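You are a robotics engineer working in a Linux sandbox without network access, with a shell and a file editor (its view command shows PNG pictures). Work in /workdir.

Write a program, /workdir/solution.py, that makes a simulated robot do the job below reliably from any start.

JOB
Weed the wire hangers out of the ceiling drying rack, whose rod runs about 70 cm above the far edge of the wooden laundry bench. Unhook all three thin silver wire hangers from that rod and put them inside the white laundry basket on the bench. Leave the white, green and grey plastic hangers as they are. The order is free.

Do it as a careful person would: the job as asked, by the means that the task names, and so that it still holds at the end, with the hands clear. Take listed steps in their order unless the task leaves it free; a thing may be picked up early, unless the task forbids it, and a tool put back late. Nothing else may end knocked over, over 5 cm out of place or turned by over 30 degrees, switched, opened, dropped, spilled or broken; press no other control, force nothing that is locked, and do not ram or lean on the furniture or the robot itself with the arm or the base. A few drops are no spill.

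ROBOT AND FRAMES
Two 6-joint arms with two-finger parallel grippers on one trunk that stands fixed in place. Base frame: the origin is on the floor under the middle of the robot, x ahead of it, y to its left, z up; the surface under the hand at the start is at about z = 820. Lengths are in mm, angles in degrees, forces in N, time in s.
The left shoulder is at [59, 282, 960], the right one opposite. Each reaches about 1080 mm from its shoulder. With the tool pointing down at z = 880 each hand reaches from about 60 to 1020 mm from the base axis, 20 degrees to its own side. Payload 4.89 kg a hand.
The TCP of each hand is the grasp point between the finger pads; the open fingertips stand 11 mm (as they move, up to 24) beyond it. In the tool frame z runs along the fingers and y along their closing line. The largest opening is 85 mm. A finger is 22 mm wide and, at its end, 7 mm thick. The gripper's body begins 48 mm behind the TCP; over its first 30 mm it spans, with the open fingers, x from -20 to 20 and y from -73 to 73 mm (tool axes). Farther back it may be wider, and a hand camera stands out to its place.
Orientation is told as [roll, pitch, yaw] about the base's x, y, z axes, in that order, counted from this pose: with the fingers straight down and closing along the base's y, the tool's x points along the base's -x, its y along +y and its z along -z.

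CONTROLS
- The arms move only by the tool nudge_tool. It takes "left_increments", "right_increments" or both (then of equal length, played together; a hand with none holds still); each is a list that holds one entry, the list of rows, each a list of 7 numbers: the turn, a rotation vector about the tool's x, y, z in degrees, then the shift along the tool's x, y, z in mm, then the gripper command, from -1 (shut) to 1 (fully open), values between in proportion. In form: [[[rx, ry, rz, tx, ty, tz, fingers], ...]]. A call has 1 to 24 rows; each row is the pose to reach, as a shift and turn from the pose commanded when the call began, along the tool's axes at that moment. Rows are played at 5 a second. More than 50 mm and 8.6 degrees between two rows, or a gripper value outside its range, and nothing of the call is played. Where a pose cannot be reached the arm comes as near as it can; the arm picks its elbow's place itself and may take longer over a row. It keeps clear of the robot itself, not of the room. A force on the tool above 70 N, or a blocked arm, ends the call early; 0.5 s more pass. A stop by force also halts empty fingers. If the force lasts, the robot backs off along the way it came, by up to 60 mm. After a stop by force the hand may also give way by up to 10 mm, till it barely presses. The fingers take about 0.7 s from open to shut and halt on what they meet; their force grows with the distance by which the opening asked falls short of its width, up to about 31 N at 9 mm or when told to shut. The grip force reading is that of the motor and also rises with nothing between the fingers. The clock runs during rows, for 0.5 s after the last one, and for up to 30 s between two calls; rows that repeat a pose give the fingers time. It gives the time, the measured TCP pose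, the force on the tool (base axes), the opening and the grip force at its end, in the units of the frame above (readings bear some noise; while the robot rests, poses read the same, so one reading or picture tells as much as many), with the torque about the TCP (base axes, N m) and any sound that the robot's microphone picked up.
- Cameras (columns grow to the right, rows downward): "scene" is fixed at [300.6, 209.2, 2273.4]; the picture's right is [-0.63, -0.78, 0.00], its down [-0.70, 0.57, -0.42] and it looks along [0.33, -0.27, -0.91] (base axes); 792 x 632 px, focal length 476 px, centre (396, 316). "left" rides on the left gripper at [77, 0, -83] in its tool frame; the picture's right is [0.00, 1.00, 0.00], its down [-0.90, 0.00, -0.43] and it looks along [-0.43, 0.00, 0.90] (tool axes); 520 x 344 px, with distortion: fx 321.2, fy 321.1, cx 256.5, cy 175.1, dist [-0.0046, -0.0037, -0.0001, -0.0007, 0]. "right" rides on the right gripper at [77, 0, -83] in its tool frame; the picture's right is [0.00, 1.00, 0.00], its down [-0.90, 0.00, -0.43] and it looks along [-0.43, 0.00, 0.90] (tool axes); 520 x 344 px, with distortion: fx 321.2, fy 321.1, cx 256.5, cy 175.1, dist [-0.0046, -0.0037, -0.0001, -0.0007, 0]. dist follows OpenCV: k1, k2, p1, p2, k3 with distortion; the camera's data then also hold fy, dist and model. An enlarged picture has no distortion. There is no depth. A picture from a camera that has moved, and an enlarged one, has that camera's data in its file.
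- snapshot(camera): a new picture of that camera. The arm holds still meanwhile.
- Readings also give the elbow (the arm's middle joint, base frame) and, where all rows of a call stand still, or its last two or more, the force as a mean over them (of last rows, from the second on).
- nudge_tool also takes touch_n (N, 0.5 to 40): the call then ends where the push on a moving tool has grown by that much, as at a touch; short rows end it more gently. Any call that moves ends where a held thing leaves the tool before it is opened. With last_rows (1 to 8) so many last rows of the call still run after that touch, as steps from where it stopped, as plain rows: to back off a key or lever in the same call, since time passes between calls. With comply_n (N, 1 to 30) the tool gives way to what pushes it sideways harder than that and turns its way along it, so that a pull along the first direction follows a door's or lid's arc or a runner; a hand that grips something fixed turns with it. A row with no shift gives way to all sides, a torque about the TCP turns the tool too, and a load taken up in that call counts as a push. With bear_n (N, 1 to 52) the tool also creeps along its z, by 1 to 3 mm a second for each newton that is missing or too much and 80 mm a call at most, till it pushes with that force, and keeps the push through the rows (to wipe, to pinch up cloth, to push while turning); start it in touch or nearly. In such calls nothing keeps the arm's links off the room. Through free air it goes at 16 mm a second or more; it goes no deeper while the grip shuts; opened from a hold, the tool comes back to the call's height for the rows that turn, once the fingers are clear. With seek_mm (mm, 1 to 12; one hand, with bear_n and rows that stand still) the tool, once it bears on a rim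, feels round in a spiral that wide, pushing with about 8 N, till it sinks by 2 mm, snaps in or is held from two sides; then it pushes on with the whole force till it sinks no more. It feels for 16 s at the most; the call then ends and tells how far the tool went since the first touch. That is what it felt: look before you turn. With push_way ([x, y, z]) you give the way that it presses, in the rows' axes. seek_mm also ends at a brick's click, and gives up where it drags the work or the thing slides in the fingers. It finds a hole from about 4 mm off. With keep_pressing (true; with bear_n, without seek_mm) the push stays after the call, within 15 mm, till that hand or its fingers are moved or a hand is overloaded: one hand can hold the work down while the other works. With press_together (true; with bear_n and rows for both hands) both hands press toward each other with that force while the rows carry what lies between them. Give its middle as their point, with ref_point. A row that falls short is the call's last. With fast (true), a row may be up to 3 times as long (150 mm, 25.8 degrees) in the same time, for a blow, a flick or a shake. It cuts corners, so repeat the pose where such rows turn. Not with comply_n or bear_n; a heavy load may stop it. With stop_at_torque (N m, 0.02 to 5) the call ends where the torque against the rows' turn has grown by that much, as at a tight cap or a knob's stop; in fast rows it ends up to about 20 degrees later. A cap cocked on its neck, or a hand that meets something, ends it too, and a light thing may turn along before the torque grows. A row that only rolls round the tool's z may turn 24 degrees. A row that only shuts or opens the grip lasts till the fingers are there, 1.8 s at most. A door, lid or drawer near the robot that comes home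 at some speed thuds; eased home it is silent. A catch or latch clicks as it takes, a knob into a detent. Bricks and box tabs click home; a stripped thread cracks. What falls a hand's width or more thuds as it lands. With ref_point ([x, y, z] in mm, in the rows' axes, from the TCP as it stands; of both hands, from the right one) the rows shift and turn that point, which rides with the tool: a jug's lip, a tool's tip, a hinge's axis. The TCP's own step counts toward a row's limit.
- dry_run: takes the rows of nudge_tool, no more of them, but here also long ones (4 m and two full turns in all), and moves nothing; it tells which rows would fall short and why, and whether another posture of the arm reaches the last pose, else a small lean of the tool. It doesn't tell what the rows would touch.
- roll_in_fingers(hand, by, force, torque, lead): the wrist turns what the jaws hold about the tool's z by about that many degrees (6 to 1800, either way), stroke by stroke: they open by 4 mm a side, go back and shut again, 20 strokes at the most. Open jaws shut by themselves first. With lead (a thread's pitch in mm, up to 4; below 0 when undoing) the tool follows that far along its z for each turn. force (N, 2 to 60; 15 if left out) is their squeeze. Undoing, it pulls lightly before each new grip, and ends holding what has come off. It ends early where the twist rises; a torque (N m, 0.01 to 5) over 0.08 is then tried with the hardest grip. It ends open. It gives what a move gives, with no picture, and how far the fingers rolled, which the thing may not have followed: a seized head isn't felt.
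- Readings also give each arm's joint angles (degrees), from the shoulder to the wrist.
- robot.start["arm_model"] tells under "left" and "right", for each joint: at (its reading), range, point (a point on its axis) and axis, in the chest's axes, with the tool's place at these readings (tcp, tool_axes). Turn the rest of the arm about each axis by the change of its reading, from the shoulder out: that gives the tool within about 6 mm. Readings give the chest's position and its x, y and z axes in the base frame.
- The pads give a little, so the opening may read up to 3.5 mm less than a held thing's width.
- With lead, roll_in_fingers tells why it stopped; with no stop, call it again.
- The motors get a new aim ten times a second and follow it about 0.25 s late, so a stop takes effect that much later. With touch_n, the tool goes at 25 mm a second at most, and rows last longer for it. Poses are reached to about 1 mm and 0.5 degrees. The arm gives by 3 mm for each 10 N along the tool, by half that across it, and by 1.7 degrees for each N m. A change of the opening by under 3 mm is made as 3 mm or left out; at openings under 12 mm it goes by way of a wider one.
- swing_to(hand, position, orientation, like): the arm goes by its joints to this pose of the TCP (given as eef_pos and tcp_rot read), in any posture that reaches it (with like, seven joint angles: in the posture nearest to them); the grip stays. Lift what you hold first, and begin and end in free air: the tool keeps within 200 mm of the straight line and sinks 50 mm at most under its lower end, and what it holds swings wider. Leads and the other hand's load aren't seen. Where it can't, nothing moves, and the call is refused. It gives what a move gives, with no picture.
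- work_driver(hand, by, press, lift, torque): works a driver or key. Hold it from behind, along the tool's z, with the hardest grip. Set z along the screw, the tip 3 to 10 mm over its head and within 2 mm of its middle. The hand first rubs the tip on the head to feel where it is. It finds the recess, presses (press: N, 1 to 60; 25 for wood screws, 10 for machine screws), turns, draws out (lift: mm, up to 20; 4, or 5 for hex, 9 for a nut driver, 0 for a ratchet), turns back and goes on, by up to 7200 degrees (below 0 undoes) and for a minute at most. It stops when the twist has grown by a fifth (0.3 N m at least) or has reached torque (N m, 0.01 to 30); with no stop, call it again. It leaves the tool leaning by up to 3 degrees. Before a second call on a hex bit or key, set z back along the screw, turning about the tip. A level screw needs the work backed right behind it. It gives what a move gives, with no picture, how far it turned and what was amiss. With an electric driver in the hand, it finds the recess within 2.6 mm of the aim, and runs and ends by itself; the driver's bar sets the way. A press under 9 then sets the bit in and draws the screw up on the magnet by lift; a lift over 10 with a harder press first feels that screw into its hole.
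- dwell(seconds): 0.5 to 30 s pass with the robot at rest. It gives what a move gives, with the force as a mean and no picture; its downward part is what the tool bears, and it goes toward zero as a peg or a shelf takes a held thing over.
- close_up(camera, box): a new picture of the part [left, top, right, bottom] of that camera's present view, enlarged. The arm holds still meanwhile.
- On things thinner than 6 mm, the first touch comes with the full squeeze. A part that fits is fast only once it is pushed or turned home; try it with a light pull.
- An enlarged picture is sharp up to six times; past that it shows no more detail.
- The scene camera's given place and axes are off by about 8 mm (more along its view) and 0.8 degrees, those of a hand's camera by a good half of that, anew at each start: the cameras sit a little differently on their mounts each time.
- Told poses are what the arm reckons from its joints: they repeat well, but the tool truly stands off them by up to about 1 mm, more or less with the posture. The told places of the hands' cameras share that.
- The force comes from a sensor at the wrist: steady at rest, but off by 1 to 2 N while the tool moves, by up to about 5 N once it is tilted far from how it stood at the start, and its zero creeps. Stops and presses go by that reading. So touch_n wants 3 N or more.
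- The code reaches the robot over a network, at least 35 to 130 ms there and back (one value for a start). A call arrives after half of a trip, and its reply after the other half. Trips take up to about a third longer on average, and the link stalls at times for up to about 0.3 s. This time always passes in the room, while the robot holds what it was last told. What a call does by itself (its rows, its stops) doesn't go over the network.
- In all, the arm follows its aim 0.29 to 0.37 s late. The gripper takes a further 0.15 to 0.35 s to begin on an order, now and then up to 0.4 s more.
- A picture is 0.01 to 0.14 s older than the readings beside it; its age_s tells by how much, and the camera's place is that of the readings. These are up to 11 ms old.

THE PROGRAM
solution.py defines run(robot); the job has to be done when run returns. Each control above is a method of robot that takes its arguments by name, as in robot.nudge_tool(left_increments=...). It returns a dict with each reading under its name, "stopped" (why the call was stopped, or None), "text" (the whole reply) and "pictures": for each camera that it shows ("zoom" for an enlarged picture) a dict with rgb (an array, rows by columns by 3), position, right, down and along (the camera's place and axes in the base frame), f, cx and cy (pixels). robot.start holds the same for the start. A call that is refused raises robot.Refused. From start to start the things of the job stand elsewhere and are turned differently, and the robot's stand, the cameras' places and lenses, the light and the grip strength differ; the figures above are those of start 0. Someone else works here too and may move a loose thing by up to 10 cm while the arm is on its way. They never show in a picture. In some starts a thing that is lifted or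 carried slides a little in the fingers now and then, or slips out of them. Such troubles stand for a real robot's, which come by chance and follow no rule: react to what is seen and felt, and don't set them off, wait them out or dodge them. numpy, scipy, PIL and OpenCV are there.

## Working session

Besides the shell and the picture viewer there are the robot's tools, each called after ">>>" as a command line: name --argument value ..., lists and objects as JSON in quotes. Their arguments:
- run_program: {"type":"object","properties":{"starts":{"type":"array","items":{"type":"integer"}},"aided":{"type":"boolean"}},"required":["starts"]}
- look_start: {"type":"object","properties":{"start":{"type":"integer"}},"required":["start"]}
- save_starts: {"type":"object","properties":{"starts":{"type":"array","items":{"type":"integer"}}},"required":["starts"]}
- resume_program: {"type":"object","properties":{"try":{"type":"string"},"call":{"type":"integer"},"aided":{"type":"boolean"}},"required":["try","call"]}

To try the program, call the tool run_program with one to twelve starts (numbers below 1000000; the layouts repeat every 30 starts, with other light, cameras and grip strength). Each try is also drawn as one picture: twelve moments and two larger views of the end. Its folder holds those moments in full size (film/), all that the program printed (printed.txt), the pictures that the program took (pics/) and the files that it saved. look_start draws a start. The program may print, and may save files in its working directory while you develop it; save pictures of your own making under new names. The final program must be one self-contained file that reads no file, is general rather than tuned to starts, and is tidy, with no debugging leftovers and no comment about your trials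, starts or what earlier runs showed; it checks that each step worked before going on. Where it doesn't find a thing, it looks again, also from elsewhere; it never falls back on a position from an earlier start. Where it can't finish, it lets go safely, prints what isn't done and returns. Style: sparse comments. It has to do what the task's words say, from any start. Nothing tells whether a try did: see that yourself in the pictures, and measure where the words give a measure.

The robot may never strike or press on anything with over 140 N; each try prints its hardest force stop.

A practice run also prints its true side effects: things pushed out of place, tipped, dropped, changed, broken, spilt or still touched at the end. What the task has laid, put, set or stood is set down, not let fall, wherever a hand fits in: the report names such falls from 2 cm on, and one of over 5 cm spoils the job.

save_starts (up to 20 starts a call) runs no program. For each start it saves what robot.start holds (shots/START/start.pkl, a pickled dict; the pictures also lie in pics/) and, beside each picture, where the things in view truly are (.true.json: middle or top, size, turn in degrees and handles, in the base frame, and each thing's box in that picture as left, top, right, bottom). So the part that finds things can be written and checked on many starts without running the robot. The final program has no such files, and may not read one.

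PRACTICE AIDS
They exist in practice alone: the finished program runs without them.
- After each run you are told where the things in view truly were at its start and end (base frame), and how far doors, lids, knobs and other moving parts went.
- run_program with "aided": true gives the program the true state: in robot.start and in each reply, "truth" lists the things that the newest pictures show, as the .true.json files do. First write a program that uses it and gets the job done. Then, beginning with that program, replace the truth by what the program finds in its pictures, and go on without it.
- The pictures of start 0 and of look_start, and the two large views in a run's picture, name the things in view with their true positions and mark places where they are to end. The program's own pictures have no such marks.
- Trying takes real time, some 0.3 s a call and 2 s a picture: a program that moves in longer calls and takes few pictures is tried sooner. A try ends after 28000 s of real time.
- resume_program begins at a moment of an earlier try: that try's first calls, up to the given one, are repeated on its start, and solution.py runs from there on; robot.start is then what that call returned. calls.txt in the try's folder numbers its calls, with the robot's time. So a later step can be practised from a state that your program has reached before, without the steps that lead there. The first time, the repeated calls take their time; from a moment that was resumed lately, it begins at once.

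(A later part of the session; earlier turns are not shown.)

>>> run_program --starts '[187,210,211,217,195,196,197,198,199,200,201,202]'

```text
start 187: the program ran to its end; ended at 297 s after 139 calls; force stops 0; side effects: none; picture: runs/051_start187/film.png
truly, at the start (base frame, mm): wire hanger middle [940.0, -397.0, 1409.0], turned 4.0 degrees; laundry basket middle [352.0, -135.0, 955.0], turned 83.0 degrees; wire hanger middle [940.0, -311.0, 1409.0], turned 163.0 degrees; wire hanger middle [940.0, -241.0, 1409.0], turned -17.0 degrees; plastic hanger middle [592.0, 415.0, 823.0], turned -90.0 degrees; plastic hanger middle [940.0, 289.0, 1410.0], turned 3.0 degrees
truly, at the end (base frame, mm): wire hanger middle [384.0, -132.0, 826.0], turned -80.0 degrees; laundry basket middle [353.0, -143.0, 955.0], turned 84.0 degrees; wire hanger middle [278.0, -152.0, 895.0], turned 100.0 degrees; wire hanger middle [385.0, -119.0, 858.0], turned -82.0 degrees
truly, parts that move: right rack extension slides from -190 (shut) to 120 (open) mm: 0 at the start, 0 to 0 on the way, 0 at the end; drying rack slides from 0 (shut) to 850 (open) mm: -0 at the start, -0 to -0 on the way, -0 at the end
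A hanger slipped in the left hand inside the basket and was let go there.
A hanger slipped in the left hand inside the basket and was let go there.
A hanger slipped in the left hand inside the basket and was let go there.
Done: all 3 wire hangers lie in the basket.

start 210: the program ran to its end; ended at 374 s after 173 calls; force stops 0; side effects: none; picture: runs/051_start210/film.png
truly, at the start (base frame, mm): wire hanger middle [940.0, -297.0, 1409.0], turned 4.0 degrees; laundry basket middle [530.0, -51.0, 955.0], turned -12.0 degrees; wire hanger middle [940.0, -210.0, 1409.0], turned 163.0 degrees; wire hanger middle [940.0, -141.0, 1409.0], turned -17.0 degrees; plastic hanger middle [940.0, 289.0, 1410.0], turned -175.0 degrees
truly, at the end (base frame, mm): wire hanger middle [522.0, -75.0, 826.0], turned 167.0 degrees; laundry basket middle [530.0, -51.0, 955.0], turned -13.0 degrees; wire hanger middle [526.0, -72.0, 830.0], turned -13.0 degrees; wire hanger middle [528.0, -62.0, 834.0], turned 167.0 degrees; plastic hanger middle [940.0, 21.0, 1405.0], turned 167.0 degrees; plastic hanger middle [940.0, 43.0, 1410.0], turned -12.0 degrees; plastic hanger middle [940.0, 0.0, 1410.0], turned -15.0 degrees; plastic hanger middle [940.0, -21.0, 1410.0], turned -16.0 degrees; plastic hanger middle [940.0, 102.0, 1410.0], turned -1.0 degrees
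truly, parts that move: right rack extension slides from -190 (shut) to 120 (open) mm: 0 at the start, 0 to 0 on the way, 0 at the end; peg jaw turns from 0 (shut) to 16 (open) degrees: -0 at the start, -0 to -0 on the way, -0 at the end; peg jaw turns from 0 (shut) to 16 (open) degrees: -0 at the start, -0 to -0 on the way, -0 at the end; peg jaw turns from 0 (shut) to 16 (open) degrees: -0 at the start, -0 to -0 on the way, -0 at the end; peg jaw turns from 0 (shut) to 16 (open) degrees: -0 at the start, -0 to -0 on the way, -0 at the end; peg jaw turns from 0 (shut) to 16 (open) degrees: -0 at the start, -0 to -0 on the way, -0 at the end; peg jaw turns from 0 (shut) to 16 (open) degrees: -0 at the start, -0 to -0 on the way, -0 at the end; drying rack slides from 0 (shut) to 850 (open) mm: -0 at the start, -0 to -0 on the way, -0 at the end
Done: all 3 wire hangers lie in the basket.

start 211: the program ran to its end; ended at 405 s after 186 calls; force stops 0; side effects: none; picture: runs/051_start211/film.png
truly, at the start (base frame, mm): wire hanger middle [940.0, -397.0, 1409.0], turned 4.0 degrees; laundry basket middle [357.0, -420.0, 955.0], turned 89.0 degrees; wire hanger middle [940.0, -311.0, 1409.0], turned 163.0 degrees; wire hanger middle [940.0, -241.0, 1409.0], turned -17.0 degrees; plastic hanger middle [592.0, 415.0, 823.0], turned -90.0 degrees; plastic hanger middle [940.0, 289.0, 1410.0], turned 3.0 degrees; sponge middle [300.0, 300.0, 836.0]
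truly, at the end (base frame, mm): wire hanger middle [330.0, -400.0, 826.0], turned 84.0 degrees; laundry basket middle [357.0, -419.0, 955.0], turned 89.0 degrees; wire hanger middle [329.0, -406.0, 830.0], turned -93.0 degrees; wire hanger middle [345.0, -405.0, 834.0], turned 86.0 degrees
truly, parts that move: right rack extension slides from -190 (shut) to 120 (open) mm: 0 at the start, 0 to 0 on the way, 0 at the end; sock clip turns from 0 (shut) to 30 (open) degrees: -0 at the start, -0 to -0 on the way, -0 at the end; peg jaw turns from 0 (shut) to 16 (open) degrees: -0 at the start, -0 to -0 on the way, -0 at the end; peg jaw turns from 0 (shut) to 16 (open) degrees: -0 at the start, -0 to -0 on the way, -0 at the end; peg jaw turns from 0 (shut) to 16 (open) degrees: -0 at the start, -0 to -0 on the way, -0 at the end; peg jaw turns from 0 (shut) to 16 (open) degrees: -0 at the start, -0 to -0 on the way, -0 at the end; drying rack slides from 0 (shut) to 850 (open) mm: -0 at the start, -0 to -0 on the way, -0 at the end
Done: all 3 wire hangers lie in the basket.

start 217: the program ran to its end; ended at 355 s after 172 calls; force stops 0; side effects: none; picture: runs/051_start217/film.png
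truly, at the start (base frame, mm): wire hanger middle [940.0, -397.0, 1409.0], turned 4.0 degrees; laundry basket middle [352.0, -135.0, 955.0], turned 83.0 degrees; wire hanger middle [940.0, -310.0, 1409.0], turned 163.0 degrees; wire hanger middle [940.0, -241.0, 1409.0], turned -17.0 degrees; plastic hanger middle [592.0, 415.0, 823.0], turned -90.0 degrees; plastic hanger middle [940.0, 289.0, 1410.0], turned 3.0 degrees
truly, at the end (base frame, mm): wire hanger middle [384.0, -140.0, 826.0], turned -96.0 degrees; laundry basket middle [356.0, -135.0, 955.0], turned 84.0 degrees; wire hanger middle [386.0, -123.0, 830.0], turned 78.0 degrees; wire hanger middle [367.0, -131.0, 834.0], turned -98.0 degrees
truly, parts that move: right rack extension slides from -190 (shut) to 120 (open) mm: 0 at the start, 0 to 0 on the way, 0 at the end; peg jaw turns from 0 (shut) to 16 (open) degrees: -0 at the start, -0 to -0 on the way, -0 at the end; peg jaw turns from 0 (shut) to 16 (open) degrees: -0 at the start, -0 to -0 on the way, -0 at the end; peg jaw turns from 0 (shut) to 16 (open) degrees: -0 at the start, -0 to -0 on the way, -0 at the end; peg jaw turns from 0 (shut) to 16 (open) degrees: -0 at the start, -0 to -0 on the way, -0 at the end; peg jaw turns from 0 (shut) to 16 (open) degrees: -0 at the start, -0 to -0 on the way, -0 at the end; drying rack slides from 0 (shut) to 850 (open) mm: -0 at the start, -0 to -0 on the way, -0 at the end
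Done: all 3 wire hangers lie in the basket.

start 195: the program ran to its end; ended at 358 s after 175 calls; force stops 0; side effects: none; picture: runs/051_start195/film.png
truly, at the start (base frame, mm): wire hanger middle [940.0, -297.0, 1409.0], turned 4.0 degrees; laundry basket middle [336.0, -110.0, 955.0], turned 92.0 degrees; wire hanger middle [940.0, -210.0, 1409.0], turned 163.0 degrees; wire hanger middle [940.0, -141.0, 1409.0], turned -17.0 degrees; clothes peg middle [692.0, -293.0, 825.0], turned -70.0 degrees; peg jaw middle [700.0, -295.0, 825.0], turned to -0.0 degrees (shut 0.0, open 16.0); peg jaw middle [615.0, -334.0, 825.0], turned to -0.0 degrees (shut 0.0, open 16.0); clothes peg middle [609.0, -340.0, 825.0], turned -15.0 degrees; peg tray middle [810.0, -277.0, 842.0], turned -90.0 degrees; clothes peg middle [803.0, -268.0, 829.0], turned 0.0 degrees; peg jaw middle [808.0, -261.0, 829.0], turned to -0.0 degrees (shut 0.0, open 16.0); peg jaw middle [814.0, -285.0, 829.0], turned to -0.0 degrees (shut 0.0, open 16.0); clothes peg middle [810.0, -292.0, 829.0], turned -2.0 degrees; clothes peg middle [803.0, -221.0, 829.0], turned -2.0 degrees; peg jaw middle [813.0, -332.0, 829.0], turned to -0.0 degrees (shut 0.0, open 16.0); peg jaw middle [818.0, -308.0, 829.0], turned to -0.0 degrees (shut 0.0, open 16.0)
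truly, at the end (base frame, mm): wire hanger middle [364.0, -115.0, 826.0], turned -87.0 degrees; laundry basket middle [336.0, -110.0, 955.0], turned 92.0 degrees; wire hanger middle [357.0, -108.0, 830.0], turned 93.0 degrees; wire hanger middle [347.0, -112.0, 834.0], turned -86.0 degrees
truly, parts that move: peg jaw turns from 0 (shut) to 16 (open) degrees: -0 at the start, -0 to -0 on the way, -0 at the end; peg jaw turns from 0 (shut) to 16 (open) degrees: -0 at the start, -0 to -0 on the way, -0 at the end; peg jaw turns from 0 (shut) to 16 (open) degrees: -0 at the start, -0 to -0 on the way, -0 at the end; peg jaw turns from 0 (shut) to 16 (open) degrees: -0 at the start, -0 to -0 on the way, -0 at the end; peg jaw turns from 0 (shut) to 16 (open) degrees: -0 at the start, -0 to -0 on the way, -0 at the end; peg jaw turns from 0 (shut) to 16 (open) degrees: -0 at the start, -0 to -0 on the way, -0 at the end; right rack extension slides from -190 (shut) to 120 (open) mm: 0 at the start, 0 to 0 on the way, 0 at the end; peg jaw turns from 0 (shut) to 16 (open) degrees: -0 at the start, -0 to -0 on the way, -0 at the end
Done: all 3 wire hangers lie in the basket.

start 196: the program ran to its end; ended at 392 s after 183 calls; force stops 0; side effects: none; picture: runs/051_start196/film.png
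truly, at the start (base frame, mm): wire hanger middle [940.0, -397.0, 1409.0], turned 4.0 degrees; laundry basket middle [380.0, -195.0, 955.0], turned -90.0 degrees; wire hanger middle [940.0, -311.0, 1409.0], turned 163.0 degrees; wire hanger middle [940.0, -241.0, 1409.0], turned -17.0 degrees; plastic hanger middle [592.0, 415.0, 823.0], turned -90.0 degrees; plastic hanger middle [940.0, 289.0, 1410.0], turned 3.0 degrees; sponge middle [300.0, 300.0, 836.0]
truly, at the end (base frame, mm): wire hanger middle [354.0, -195.0, 826.0], turned 91.0 degrees; laundry basket middle [380.0, -195.0, 955.0], turned -90.0 degrees; wire hanger middle [365.0, -192.0, 830.0], turned -86.0 degrees; wire hanger middle [366.0, -190.0, 834.0], turned 92.0 degrees
truly, parts that move: right rack extension slides from -190 (shut) to 120 (open) mm: 0 at the start, 0 to 0 on the way, 0 at the end; peg jaw turns from 0 (shut) to 16 (open) degrees: -0 at the start, -0 to -0 on the way, -0 at the end; peg jaw turns from 0 (shut) to 16 (open) degrees: -0 at the start, -0 to -0 on the way, -0 at the end; peg jaw turns from 0 (shut) to 16 (open) degrees: -0 at the start, -0 to -0 on the way, -0 at the end; peg jaw turns from 0 (shut) to 16 (open) degrees: -0 at the start, -0 to -0 on the way, -0 at the end; peg jaw turns from 0 (shut) to 16 (open) degrees: -0 at the start, -0 to -0 on the way, -0 at the end; peg jaw turns from 0 (shut) to 16 (open) degrees: -0 at the start, -0 to -0 on the way, -0 at the end; drying rack slides from 0 (shut) to 850 (open) mm: -0 at the start, -0 to -0 on the way, -0 at the end
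Done: all 3 wire hangers lie in the basket.

start 197: the program ran to its end; ended at 370 s after 176 calls; force stops 0; side effects: none; picture: runs/051_start197/film.png
truly, at the start (base frame, mm): wire hanger middle [940.0, -197.0, 1409.0], turned 4.0 degrees; laundry basket middle [407.0, -154.0, 955.0], turned -92.0 degrees; wire hanger middle [940.0, -110.0, 1409.0], turned 163.0 degrees; wire hanger middle [940.0, -41.0, 1409.0], turned -17.0 degrees; peg jaw middle [652.0, -392.0, 825.0], turned to -0.0 degrees (shut 0.0, open 16.0); clothes peg middle [646.0, -398.0, 825.0], turned -15.0 degrees
truly, at the end (base frame, mm): wire hanger middle [387.0, -148.0, 826.0], turned 90.0 degrees; laundry basket middle [407.0, -154.0, 955.0], turned -92.0 degrees; wire hanger middle [425.0, -140.0, 830.0], turned 95.0 degrees; wire hanger middle [416.0, -162.0, 834.0], turned -86.0 degrees
truly, parts that move: peg jaw turns from 0 (shut) to 16 (open) degrees: -0 at the start, -0 to -0 on the way, -0 at the end; right rack extension slides from -190 (shut) to 120 (open) mm: 0 at the start, 0 to 0 on the way, 0 at the end; peg jaw turns from 0 (shut) to 16 (open) degrees: -0 at the start, -0 to -0 on the way, -0 at the end; peg jaw turns from 0 (shut) to 16 (open) degrees: -0 at the start, -0 to -0 on the way, -0 at the end; peg jaw turns from 0 (shut) to 16 (open) degrees: -0 at the start, -0 to -0 on the way, -0 at the end; peg jaw turns from 0 (shut) to 16 (open) degrees: -0 at the start, -0 to -0 on the way, -0 at the end; peg jaw turns from 0 (shut) to 16 (open) degrees: -0 at the start, -0 to -0 on the way, -0 at the end; peg jaw turns from 0 (shut) to 16 (open) degrees: -0 at the start, -0 to -0 on the way, -0 at the end
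Done: all 3 wire hangers lie in the basket.

start 198: the program ran to its end; ended at 398 s after 178 calls; force stops 0; side effects: none; picture: runs/051_start198/film.png
truly, at the start (base frame, mm): wire hanger middle [940.0, -197.0, 1409.0], turned 4.0 degrees; laundry basket middle [352.0, -234.0, 955.0], turned 88.0 degrees; wire hanger middle [940.0, -110.0, 1409.0], turned 163.0 degrees; wire hanger middle [940.0, -41.0, 1409.0], turned -17.0 degrees
truly, at the end (base frame, mm): wire hanger middle [324.0, -237.0, 826.0], turned 86.0 degrees; laundry basket middle [352.0, -234.0, 955.0], turned 87.0 degrees; wire hanger middle [331.0, -245.0, 830.0], turned -95.0 degrees; wire hanger middle [344.0, -242.0, 834.0], turned 85.0 degrees
truly, parts that move: right rack extension slides from -190 (shut) to 120 (open) mm: 0 at the start, 0 to 0 on the way, 0 at the end; peg jaw turns from 0 (shut) to 16 (open) degrees: -0 at the start, -0 to -0 on the way, -0 at the end; peg jaw turns from 0 (shut) to 16 (open) degrees: -0 at the start, -0 to -0 on the way, -0 at the end; peg jaw turns from 0 (shut) to 16 (open) degrees: -0 at the start, -0 to -0 on the way, -0 at the end; peg jaw turns from 0 (shut) to 16 (open) degrees: -0 at the start, -0 to -0 on the way, -0 at the end; peg jaw turns from 0 (shut) to 16 (open) degrees: -0 at the start, -0 to -0 on the way, -0 at the end; drying rack slides from 0 (shut) to 850 (open) mm: -0 at the start, -0 to -0 on the way, -0 at the end; peg jaw turns from 0 (shut) to 16 (open) degrees: -0 at the start, -0 to -0 on the way, -0 at the end
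Done: all 3 wire hangers lie in the basket.

start 199: the program ran to its end; ended at 385 s after 177 calls; force stops 0; side effects: none; picture: runs/051_start199/film.png
truly, at the start (base frame, mm): wire hanger middle [940.0, -297.0, 1409.0], turned 4.0 degrees; laundry basket middle [342.0, -250.0, 955.0], turned -90.0 degrees; wire hanger middle [940.0, -210.0, 1409.0], turned 163.0 degrees; wire hanger middle [940.0, -141.0, 1409.0], turned -17.0 degrees; plastic hanger middle [940.0, 289.0, 1410.0], turned -175.0 degrees
truly, at the end (base frame, mm): wire hanger middle [314.0, -245.0, 826.0], turned 88.0 degrees; laundry basket middle [342.0, -250.0, 955.0], turned -90.0 degrees; wire hanger middle [328.0, -259.0, 830.0], turned -97.0 degrees; wire hanger middle [332.0, -250.0, 834.0], turned 90.0 degrees
truly, parts that move: right rack extension slides from -190 (shut) to 120 (open) mm: 0 at the start, 0 to 0 on the way, 0 at the end; peg jaw turns from 0 (shut) to 16 (open) degrees: -0 at the start, -0 to -0 on the way, -0 at the end; peg jaw turns from 0 (shut) to 16 (open) degrees: -0 at the start, -0 to -0 on the way, -0 at the end; peg jaw turns from 0 (shut) to 16 (open) degrees: -0 at the start, -0 to -0 on the way, -0 at the end; peg jaw turns from 0 (shut) to 16 (open) degrees: -0 at the start, -0 to -0 on the way, -0 at the end; peg jaw turns from 0 (shut) to 16 (open) degrees: -0 at the start, -0 to -0 on the way, -0 at the end; peg jaw turns from 0 (shut) to 16 (open) degrees: -0 at the start, -0 to -0 on the way, -0 at the end; peg jaw turns from 0 (shut) to 16 (open) degrees: -0 at the start, -0 to -0 on the way, -0 at the end
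Done: all 3 wire hangers lie in the basket.

start 200: the program ran to its end; ended at 395 s after 177 calls; force stops 0; side effects: none; picture: runs/051_start200/film.png
truly, at the start (base frame, mm): wire hanger middle [940.0, -397.0, 1409.0], turned 4.0 degrees; laundry basket middle [380.0, -205.0, 955.0], turned -90.0 degrees; wire hanger middle [940.0, -311.0, 1409.0], turned 163.0 degrees; wire hanger middle [940.0, -241.0, 1409.0], turned -17.0 degrees; plastic hanger middle [592.0, 415.0, 823.0], turned -90.0 degrees; plastic hanger middle [940.0, 289.0, 1410.0], turned 3.0 degrees; sponge middle [300.0, 300.0, 836.0]
truly, at the end (base frame, mm): wire hanger middle [352.0, -199.0, 826.0], turned 88.0 degrees; laundry basket middle [380.0, -205.0, 955.0], turned -90.0 degrees; wire hanger middle [369.0, -218.0, 830.0], turned -97.0 degrees; wire hanger middle [371.0, -205.0, 834.0], turned 88.0 degrees
truly, parts that move: right rack extension slides from -190 (shut) to 120 (open) mm: 0 at the start, 0 to 0 on the way, 0 at the end; sock clip turns from 0 (shut) to 30 (open) degrees: -0 at the start, -0 to -0 on the way, -0 at the end; sock clip turns from 0 (shut) to 30 (open) degrees: -0 at the start, -0 to -0 on the way, -0 at the end; sock clip turns from 0 (shut) to 30 (open) degrees: -0 at the start, -0 to -0 on the way, -0 at the end; peg jaw turns from 0 (shut) to 16 (open) degrees: -0 at the start, -0 to -0 on the way, -0 at the end; peg jaw turns from 0 (shut) to 16 (open) degrees: -0 at the start, -0 to -0 on the way, -0 at the end; peg jaw turns from 0 (shut) to 16 (open) degrees: -0 at the start, -0 to -0 on the way, -0 at the end; peg jaw turns from 0 (shut) to 16 (open) degrees: -0 at the start, -0 to -0 on the way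, -0 at the end
Done: all 3 wire hangers lie in the basket.

start 201: the program ran to its end; ended at 354 s after 173 calls; force stops 0; side effects: none; picture: runs/051_start201/film.png
truly, at the start (base frame, mm): wire hanger middle [940.0, -297.0, 1409.0], turned 4.0 degrees; laundry basket middle [380.0, -145.0, 955.0], turned -90.0 degrees; wire hanger middle [940.0, -210.0, 1409.0], turned 163.0 degrees; wire hanger middle [940.0, -141.0, 1409.0], turned -17.0 degrees; clothes peg middle [609.0, -393.0, 825.0], turned -15.0 degrees; plastic hanger middle [940.0, 289.0, 1410.0], turned -175.0 degrees; clothes peg middle [692.0, -346.0, 825.0], turned -70.0 degrees
truly, at the end (base frame, mm): wire hanger middle [399.0, -156.0, 826.0], turned -84.0 degrees; laundry basket middle [380.0, -145.0, 955.0], turned -90.0 degrees; wire hanger middle [401.0, -142.0, 830.0], turned 94.0 degrees; wire hanger middle [389.0, -152.0, 834.0], turned -84.0 degrees
truly, parts that move: right rack extension slides from -190 (shut) to 120 (open) mm: 0 at the start, 0 to 0 on the way, 0 at the end; peg jaw turns from 0 (shut) to 16 (open) degrees: -0 at the start, -0 to -0 on the way, -0 at the end; peg jaw turns from 0 (shut) to 16 (open) degrees: -0 at the start, -0 to -0 on the way, -0 at the end; peg jaw turns from 0 (shut) to 16 (open) degrees: -0 at the start, -0 to -0 on the way, -0 at the end; peg jaw turns from 0 (shut) to 16 (open) degrees: -0 at the start, -0 to -0 on the way, -0 at the end; peg jaw turns from 0 (shut) to 16 (open) degrees: -0 at the start, -0 to -0 on the way, -0 at the end; peg jaw turns from 0 (shut) to 16 (open) degrees: -0 at the start, -0 to -0 on the way, -0 at the end; drying rack slides from 0 (shut) to 850 (open)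 mm: -0 at the start, -0 to -0 on the way, -0 at the end
Done: all 3 wire hangers lie in the basket.

start 202: the program ran to its end; ended at 354 s after 173 calls; force stops 0; side effects: none; picture: runs/051_start202/film.png
truly, at the start (base frame, mm): wire hanger middle [940.0, -297.0, 1409.0], turned 4.0 degrees; laundry basket middle [380.0, -122.0, 955.0], turned -90.0 degrees; wire hanger middle [940.0, -210.0, 1409.0], turned 163.0 degrees; wire hanger middle [940.0, -141.0, 1409.0], turned -17.0 degrees; peg jaw middle [615.0, -364.0, 825.0], turned to -0.0 degrees (shut 0.0, open 16.0); clothes peg middle [609.0, -370.0, 825.0], turned -15.0 degrees; clothes peg middle [692.0, -323.0, 825.0], turned -70.0 degrees; plastic hanger middle [940.0, 289.0, 1410.0], turned -175.0 degrees; peg jaw middle [700.0, -325.0, 825.0], turned to -0.0 degrees (shut 0.0, open 16.0)
truly, at the end (base frame, mm): wire hanger middle [403.0, -131.0, 826.0], turned -85.0 degrees; laundry basket middle [380.0, -122.0, 955.0], turned -90.0 degrees; wire hanger middle [399.0, -121.0, 830.0], turned 94.0 degrees; wire hanger middle [391.0, -125.0, 834.0], turned -87.0 degrees
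truly, parts that move: peg jaw turns from 0 (shut) to 16 (open) degrees: -0 at the start, -0 to -0 on the way, -0 at the end; peg jaw turns from 0 (shut) to 16 (open) degrees: -0 at the start, -0 to -0 on the way, -0 at the end; right rack extension slides from -190 (shut) to 120 (open) mm: 0 at the start, 0 to 0 on the way, 0 at the end; peg jaw turns from 0 (shut) to 16 (open) degrees: -0 at the start, -0 to -0 on the way, -0 at the end; peg jaw turns from 0 (shut) to 16 (open) degrees: -0 at the start, -0 to -0 on the way, -0 at the end; peg jaw turns from 0 (shut) to 16 (open) degrees: -0 at the start, -0 to -0 on the way, -0 at the end; peg jaw turns from 0 (shut) to 16 (open) degrees: -0 at the start, -0 to -0 on the way, -0 at the end; peg jaw turns from 0 (shut) to 16 (open) degrees: -0 at the start, -0 to -0 on the way, -0 at the end
Done: all 3 wire hangers lie in the basket.
```

View /workdir/runs/051_start187/film.png

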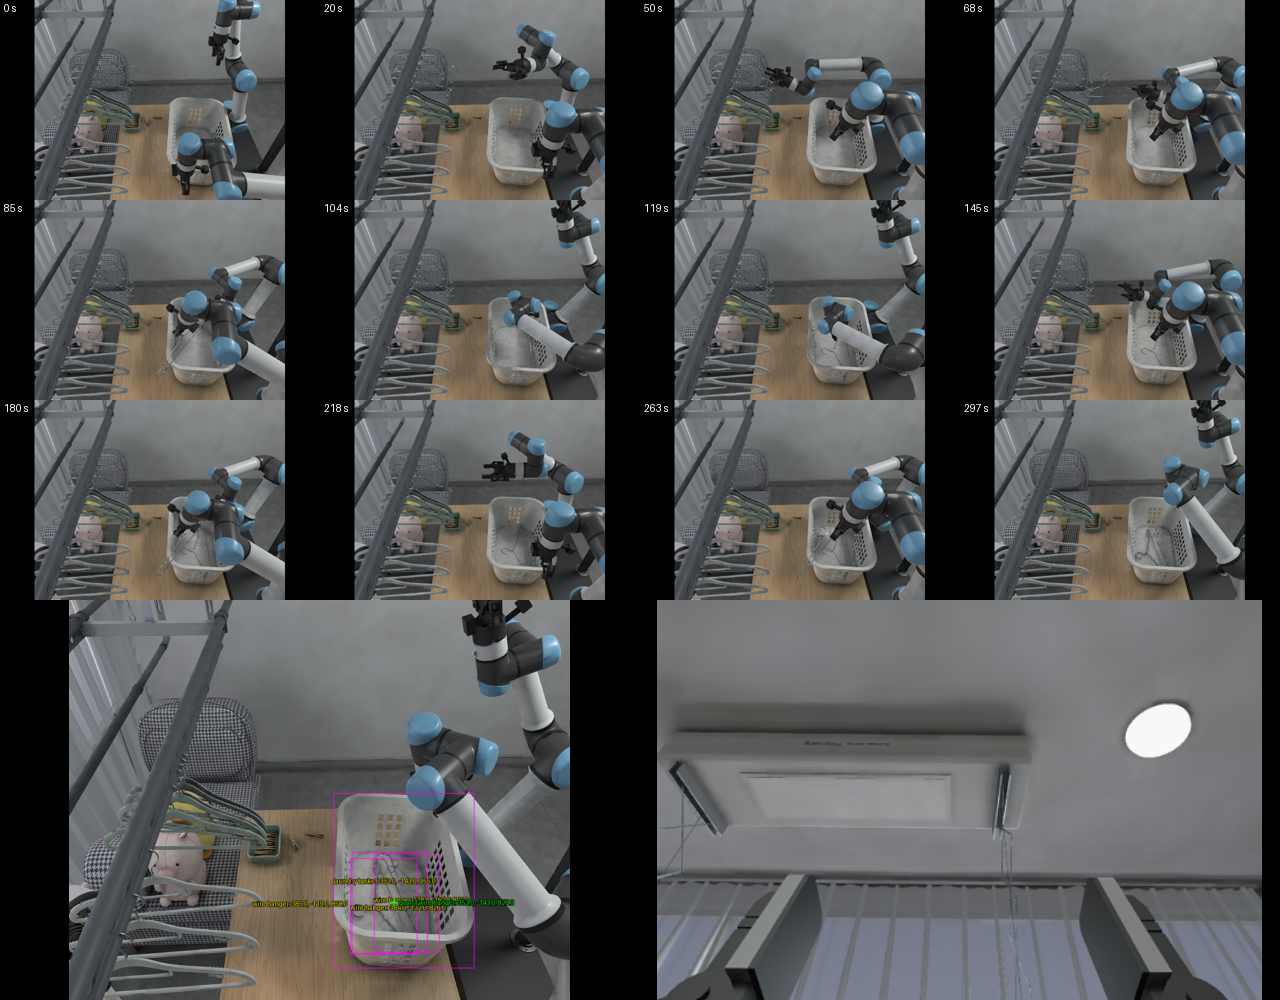

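```bash
cd /workdir/runs/051_start187 && ls . film | head -40; ls pics | wc -l; ls pics | tail -20; cat calls.txt | cut -c1-200 | tail -60
```

```text
.:
calls.txt
film
film.png
pics
printed.txt
solution.py

film:
00_0s.png
01_20s.png
02_50s.png
03_68s.png
04_85s.png
05_104s.png
06_119s.png
07_145s.png
08_180s.png
09_218s.png
10_263s.png
11_297s.png
82
129_right.json
129_right.png
131_right.json
131_right.png
135_right.json
135_right.png
147_left.json
147_left.png
149_left.json
149_left.png
151_left.json
151_left.png
153_left.json
153_left.png
160_left.json
160_left.png
163_left.json
163_left.png
169_left.json
169_left.png
80 174.5 s nudge_tool
81 174.6 s snapshot
82 175.9 s nudge_tool
83 176.0 s snapshot
84 177.4 s nudge_tool
85 179.8 s nudge_tool
86 181.4 s nudge_tool
87 182.7 s nudge_tool
88 186.7 s nudge_tool
89 186.7 s snapshot
90 192.6 s nudge_tool
91 193.5 s nudge_tool
92 193.6 s snapshot
93 197.6 s nudge_tool
94 200.3 s nudge_tool
95 204.0 s nudge_tool
96 206.0 s nudge_tool
97 207.1 s nudge_tool
98 209.4 s nudge_tool
99 209.5 s snapshot
100 214.1 s nudge_tool
101 217.5 s nudge_tool
102 217.6 s snapshot
103 219.4 s nudge_tool
104 219.4 s snapshot
105 221.2 s nudge_tool
106 221.3 s snapshot
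107 233.2 s nudge_tool
108 234.8 s nudge_tool
109 234.8 s snapshot
110 237.2 s nudge_tool
111 239.7 s nudge_tool
112 241.4 s nudge_tool
113 247.0 s nudge_tool
114 252.5 s nudge_tool
115 255.4 s nudge_tool
116 258.4 s nudge_tool
117 262.9 s nudge_tool
118 264.0 s nudge_tool
119 264.1 s snapshot
120 265.3 s nudge_tool
121 265.4 s snapshot
122 268.1 s nudge_tool
123 268.1 s snapshot
124 269.5 s nudge_tool
125 269.6 s snapshot
126 271.0 s nudge_tool
127 273.6 s nudge_tool
128 275.8 s nudge_tool
129 277.1 s nudge_tool
130 281.2 s nudge_tool
131 281.3 s snapshot
132 287.3 s nudge_tool
133 288.2 s nudge_tool
134 288.3 s snapshot
135 292.2 s nudge_tool
136 294.2 s nudge_tool
137 295.3 s nudge_tool
138 297.2 s nudge_tool
139 297.3 s snapshot
```

```bash
cd /workdir/runs/051_start187 && ls pics/*left.png | tr '\n' ' ' && python -c "
from PIL import Image
import glob
fs=sorted(glob.glob('pics/*_left.png'))
sel=fs[-9:]
ims=[Image.open(f) for f in sel]
W,H=ims[0].size
o=Image.new('RGB',(W*3,H*3))
for k,i in enumerate(ims): o.paste(i,((k%3)*W,(k//3)*H))
o.save('/tmp/m187.png'); print(sel)
"
```

```text
pics/000_left.png pics/004_left.png pics/036_left.png pics/038_left.png pics/040_left.png pics/043_left.png pics/051_left.png pics/055_left.png pics/057_left.png pics/062_left.png pics/074_left.png pics/098_left.png pics/100_left.png pics/102_left.png pics/104_left.png pics/111_left.png pics/115_left.png pics/123_left.png pics/147_left.png pics/149_left.png pics/151_left.png pics/153_left.png pics/160_left.png pics/163_left.png pics/169_left.png ['pics/115_left.png', 'pics/123_left.png', 'pics/147_left.png', 'pics/149_left.png', 'pics/151_left.png', 'pics/153_left.png', 'pics/160_left.png', 'pics/163_left.png', 'pics/169_left.png']
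```

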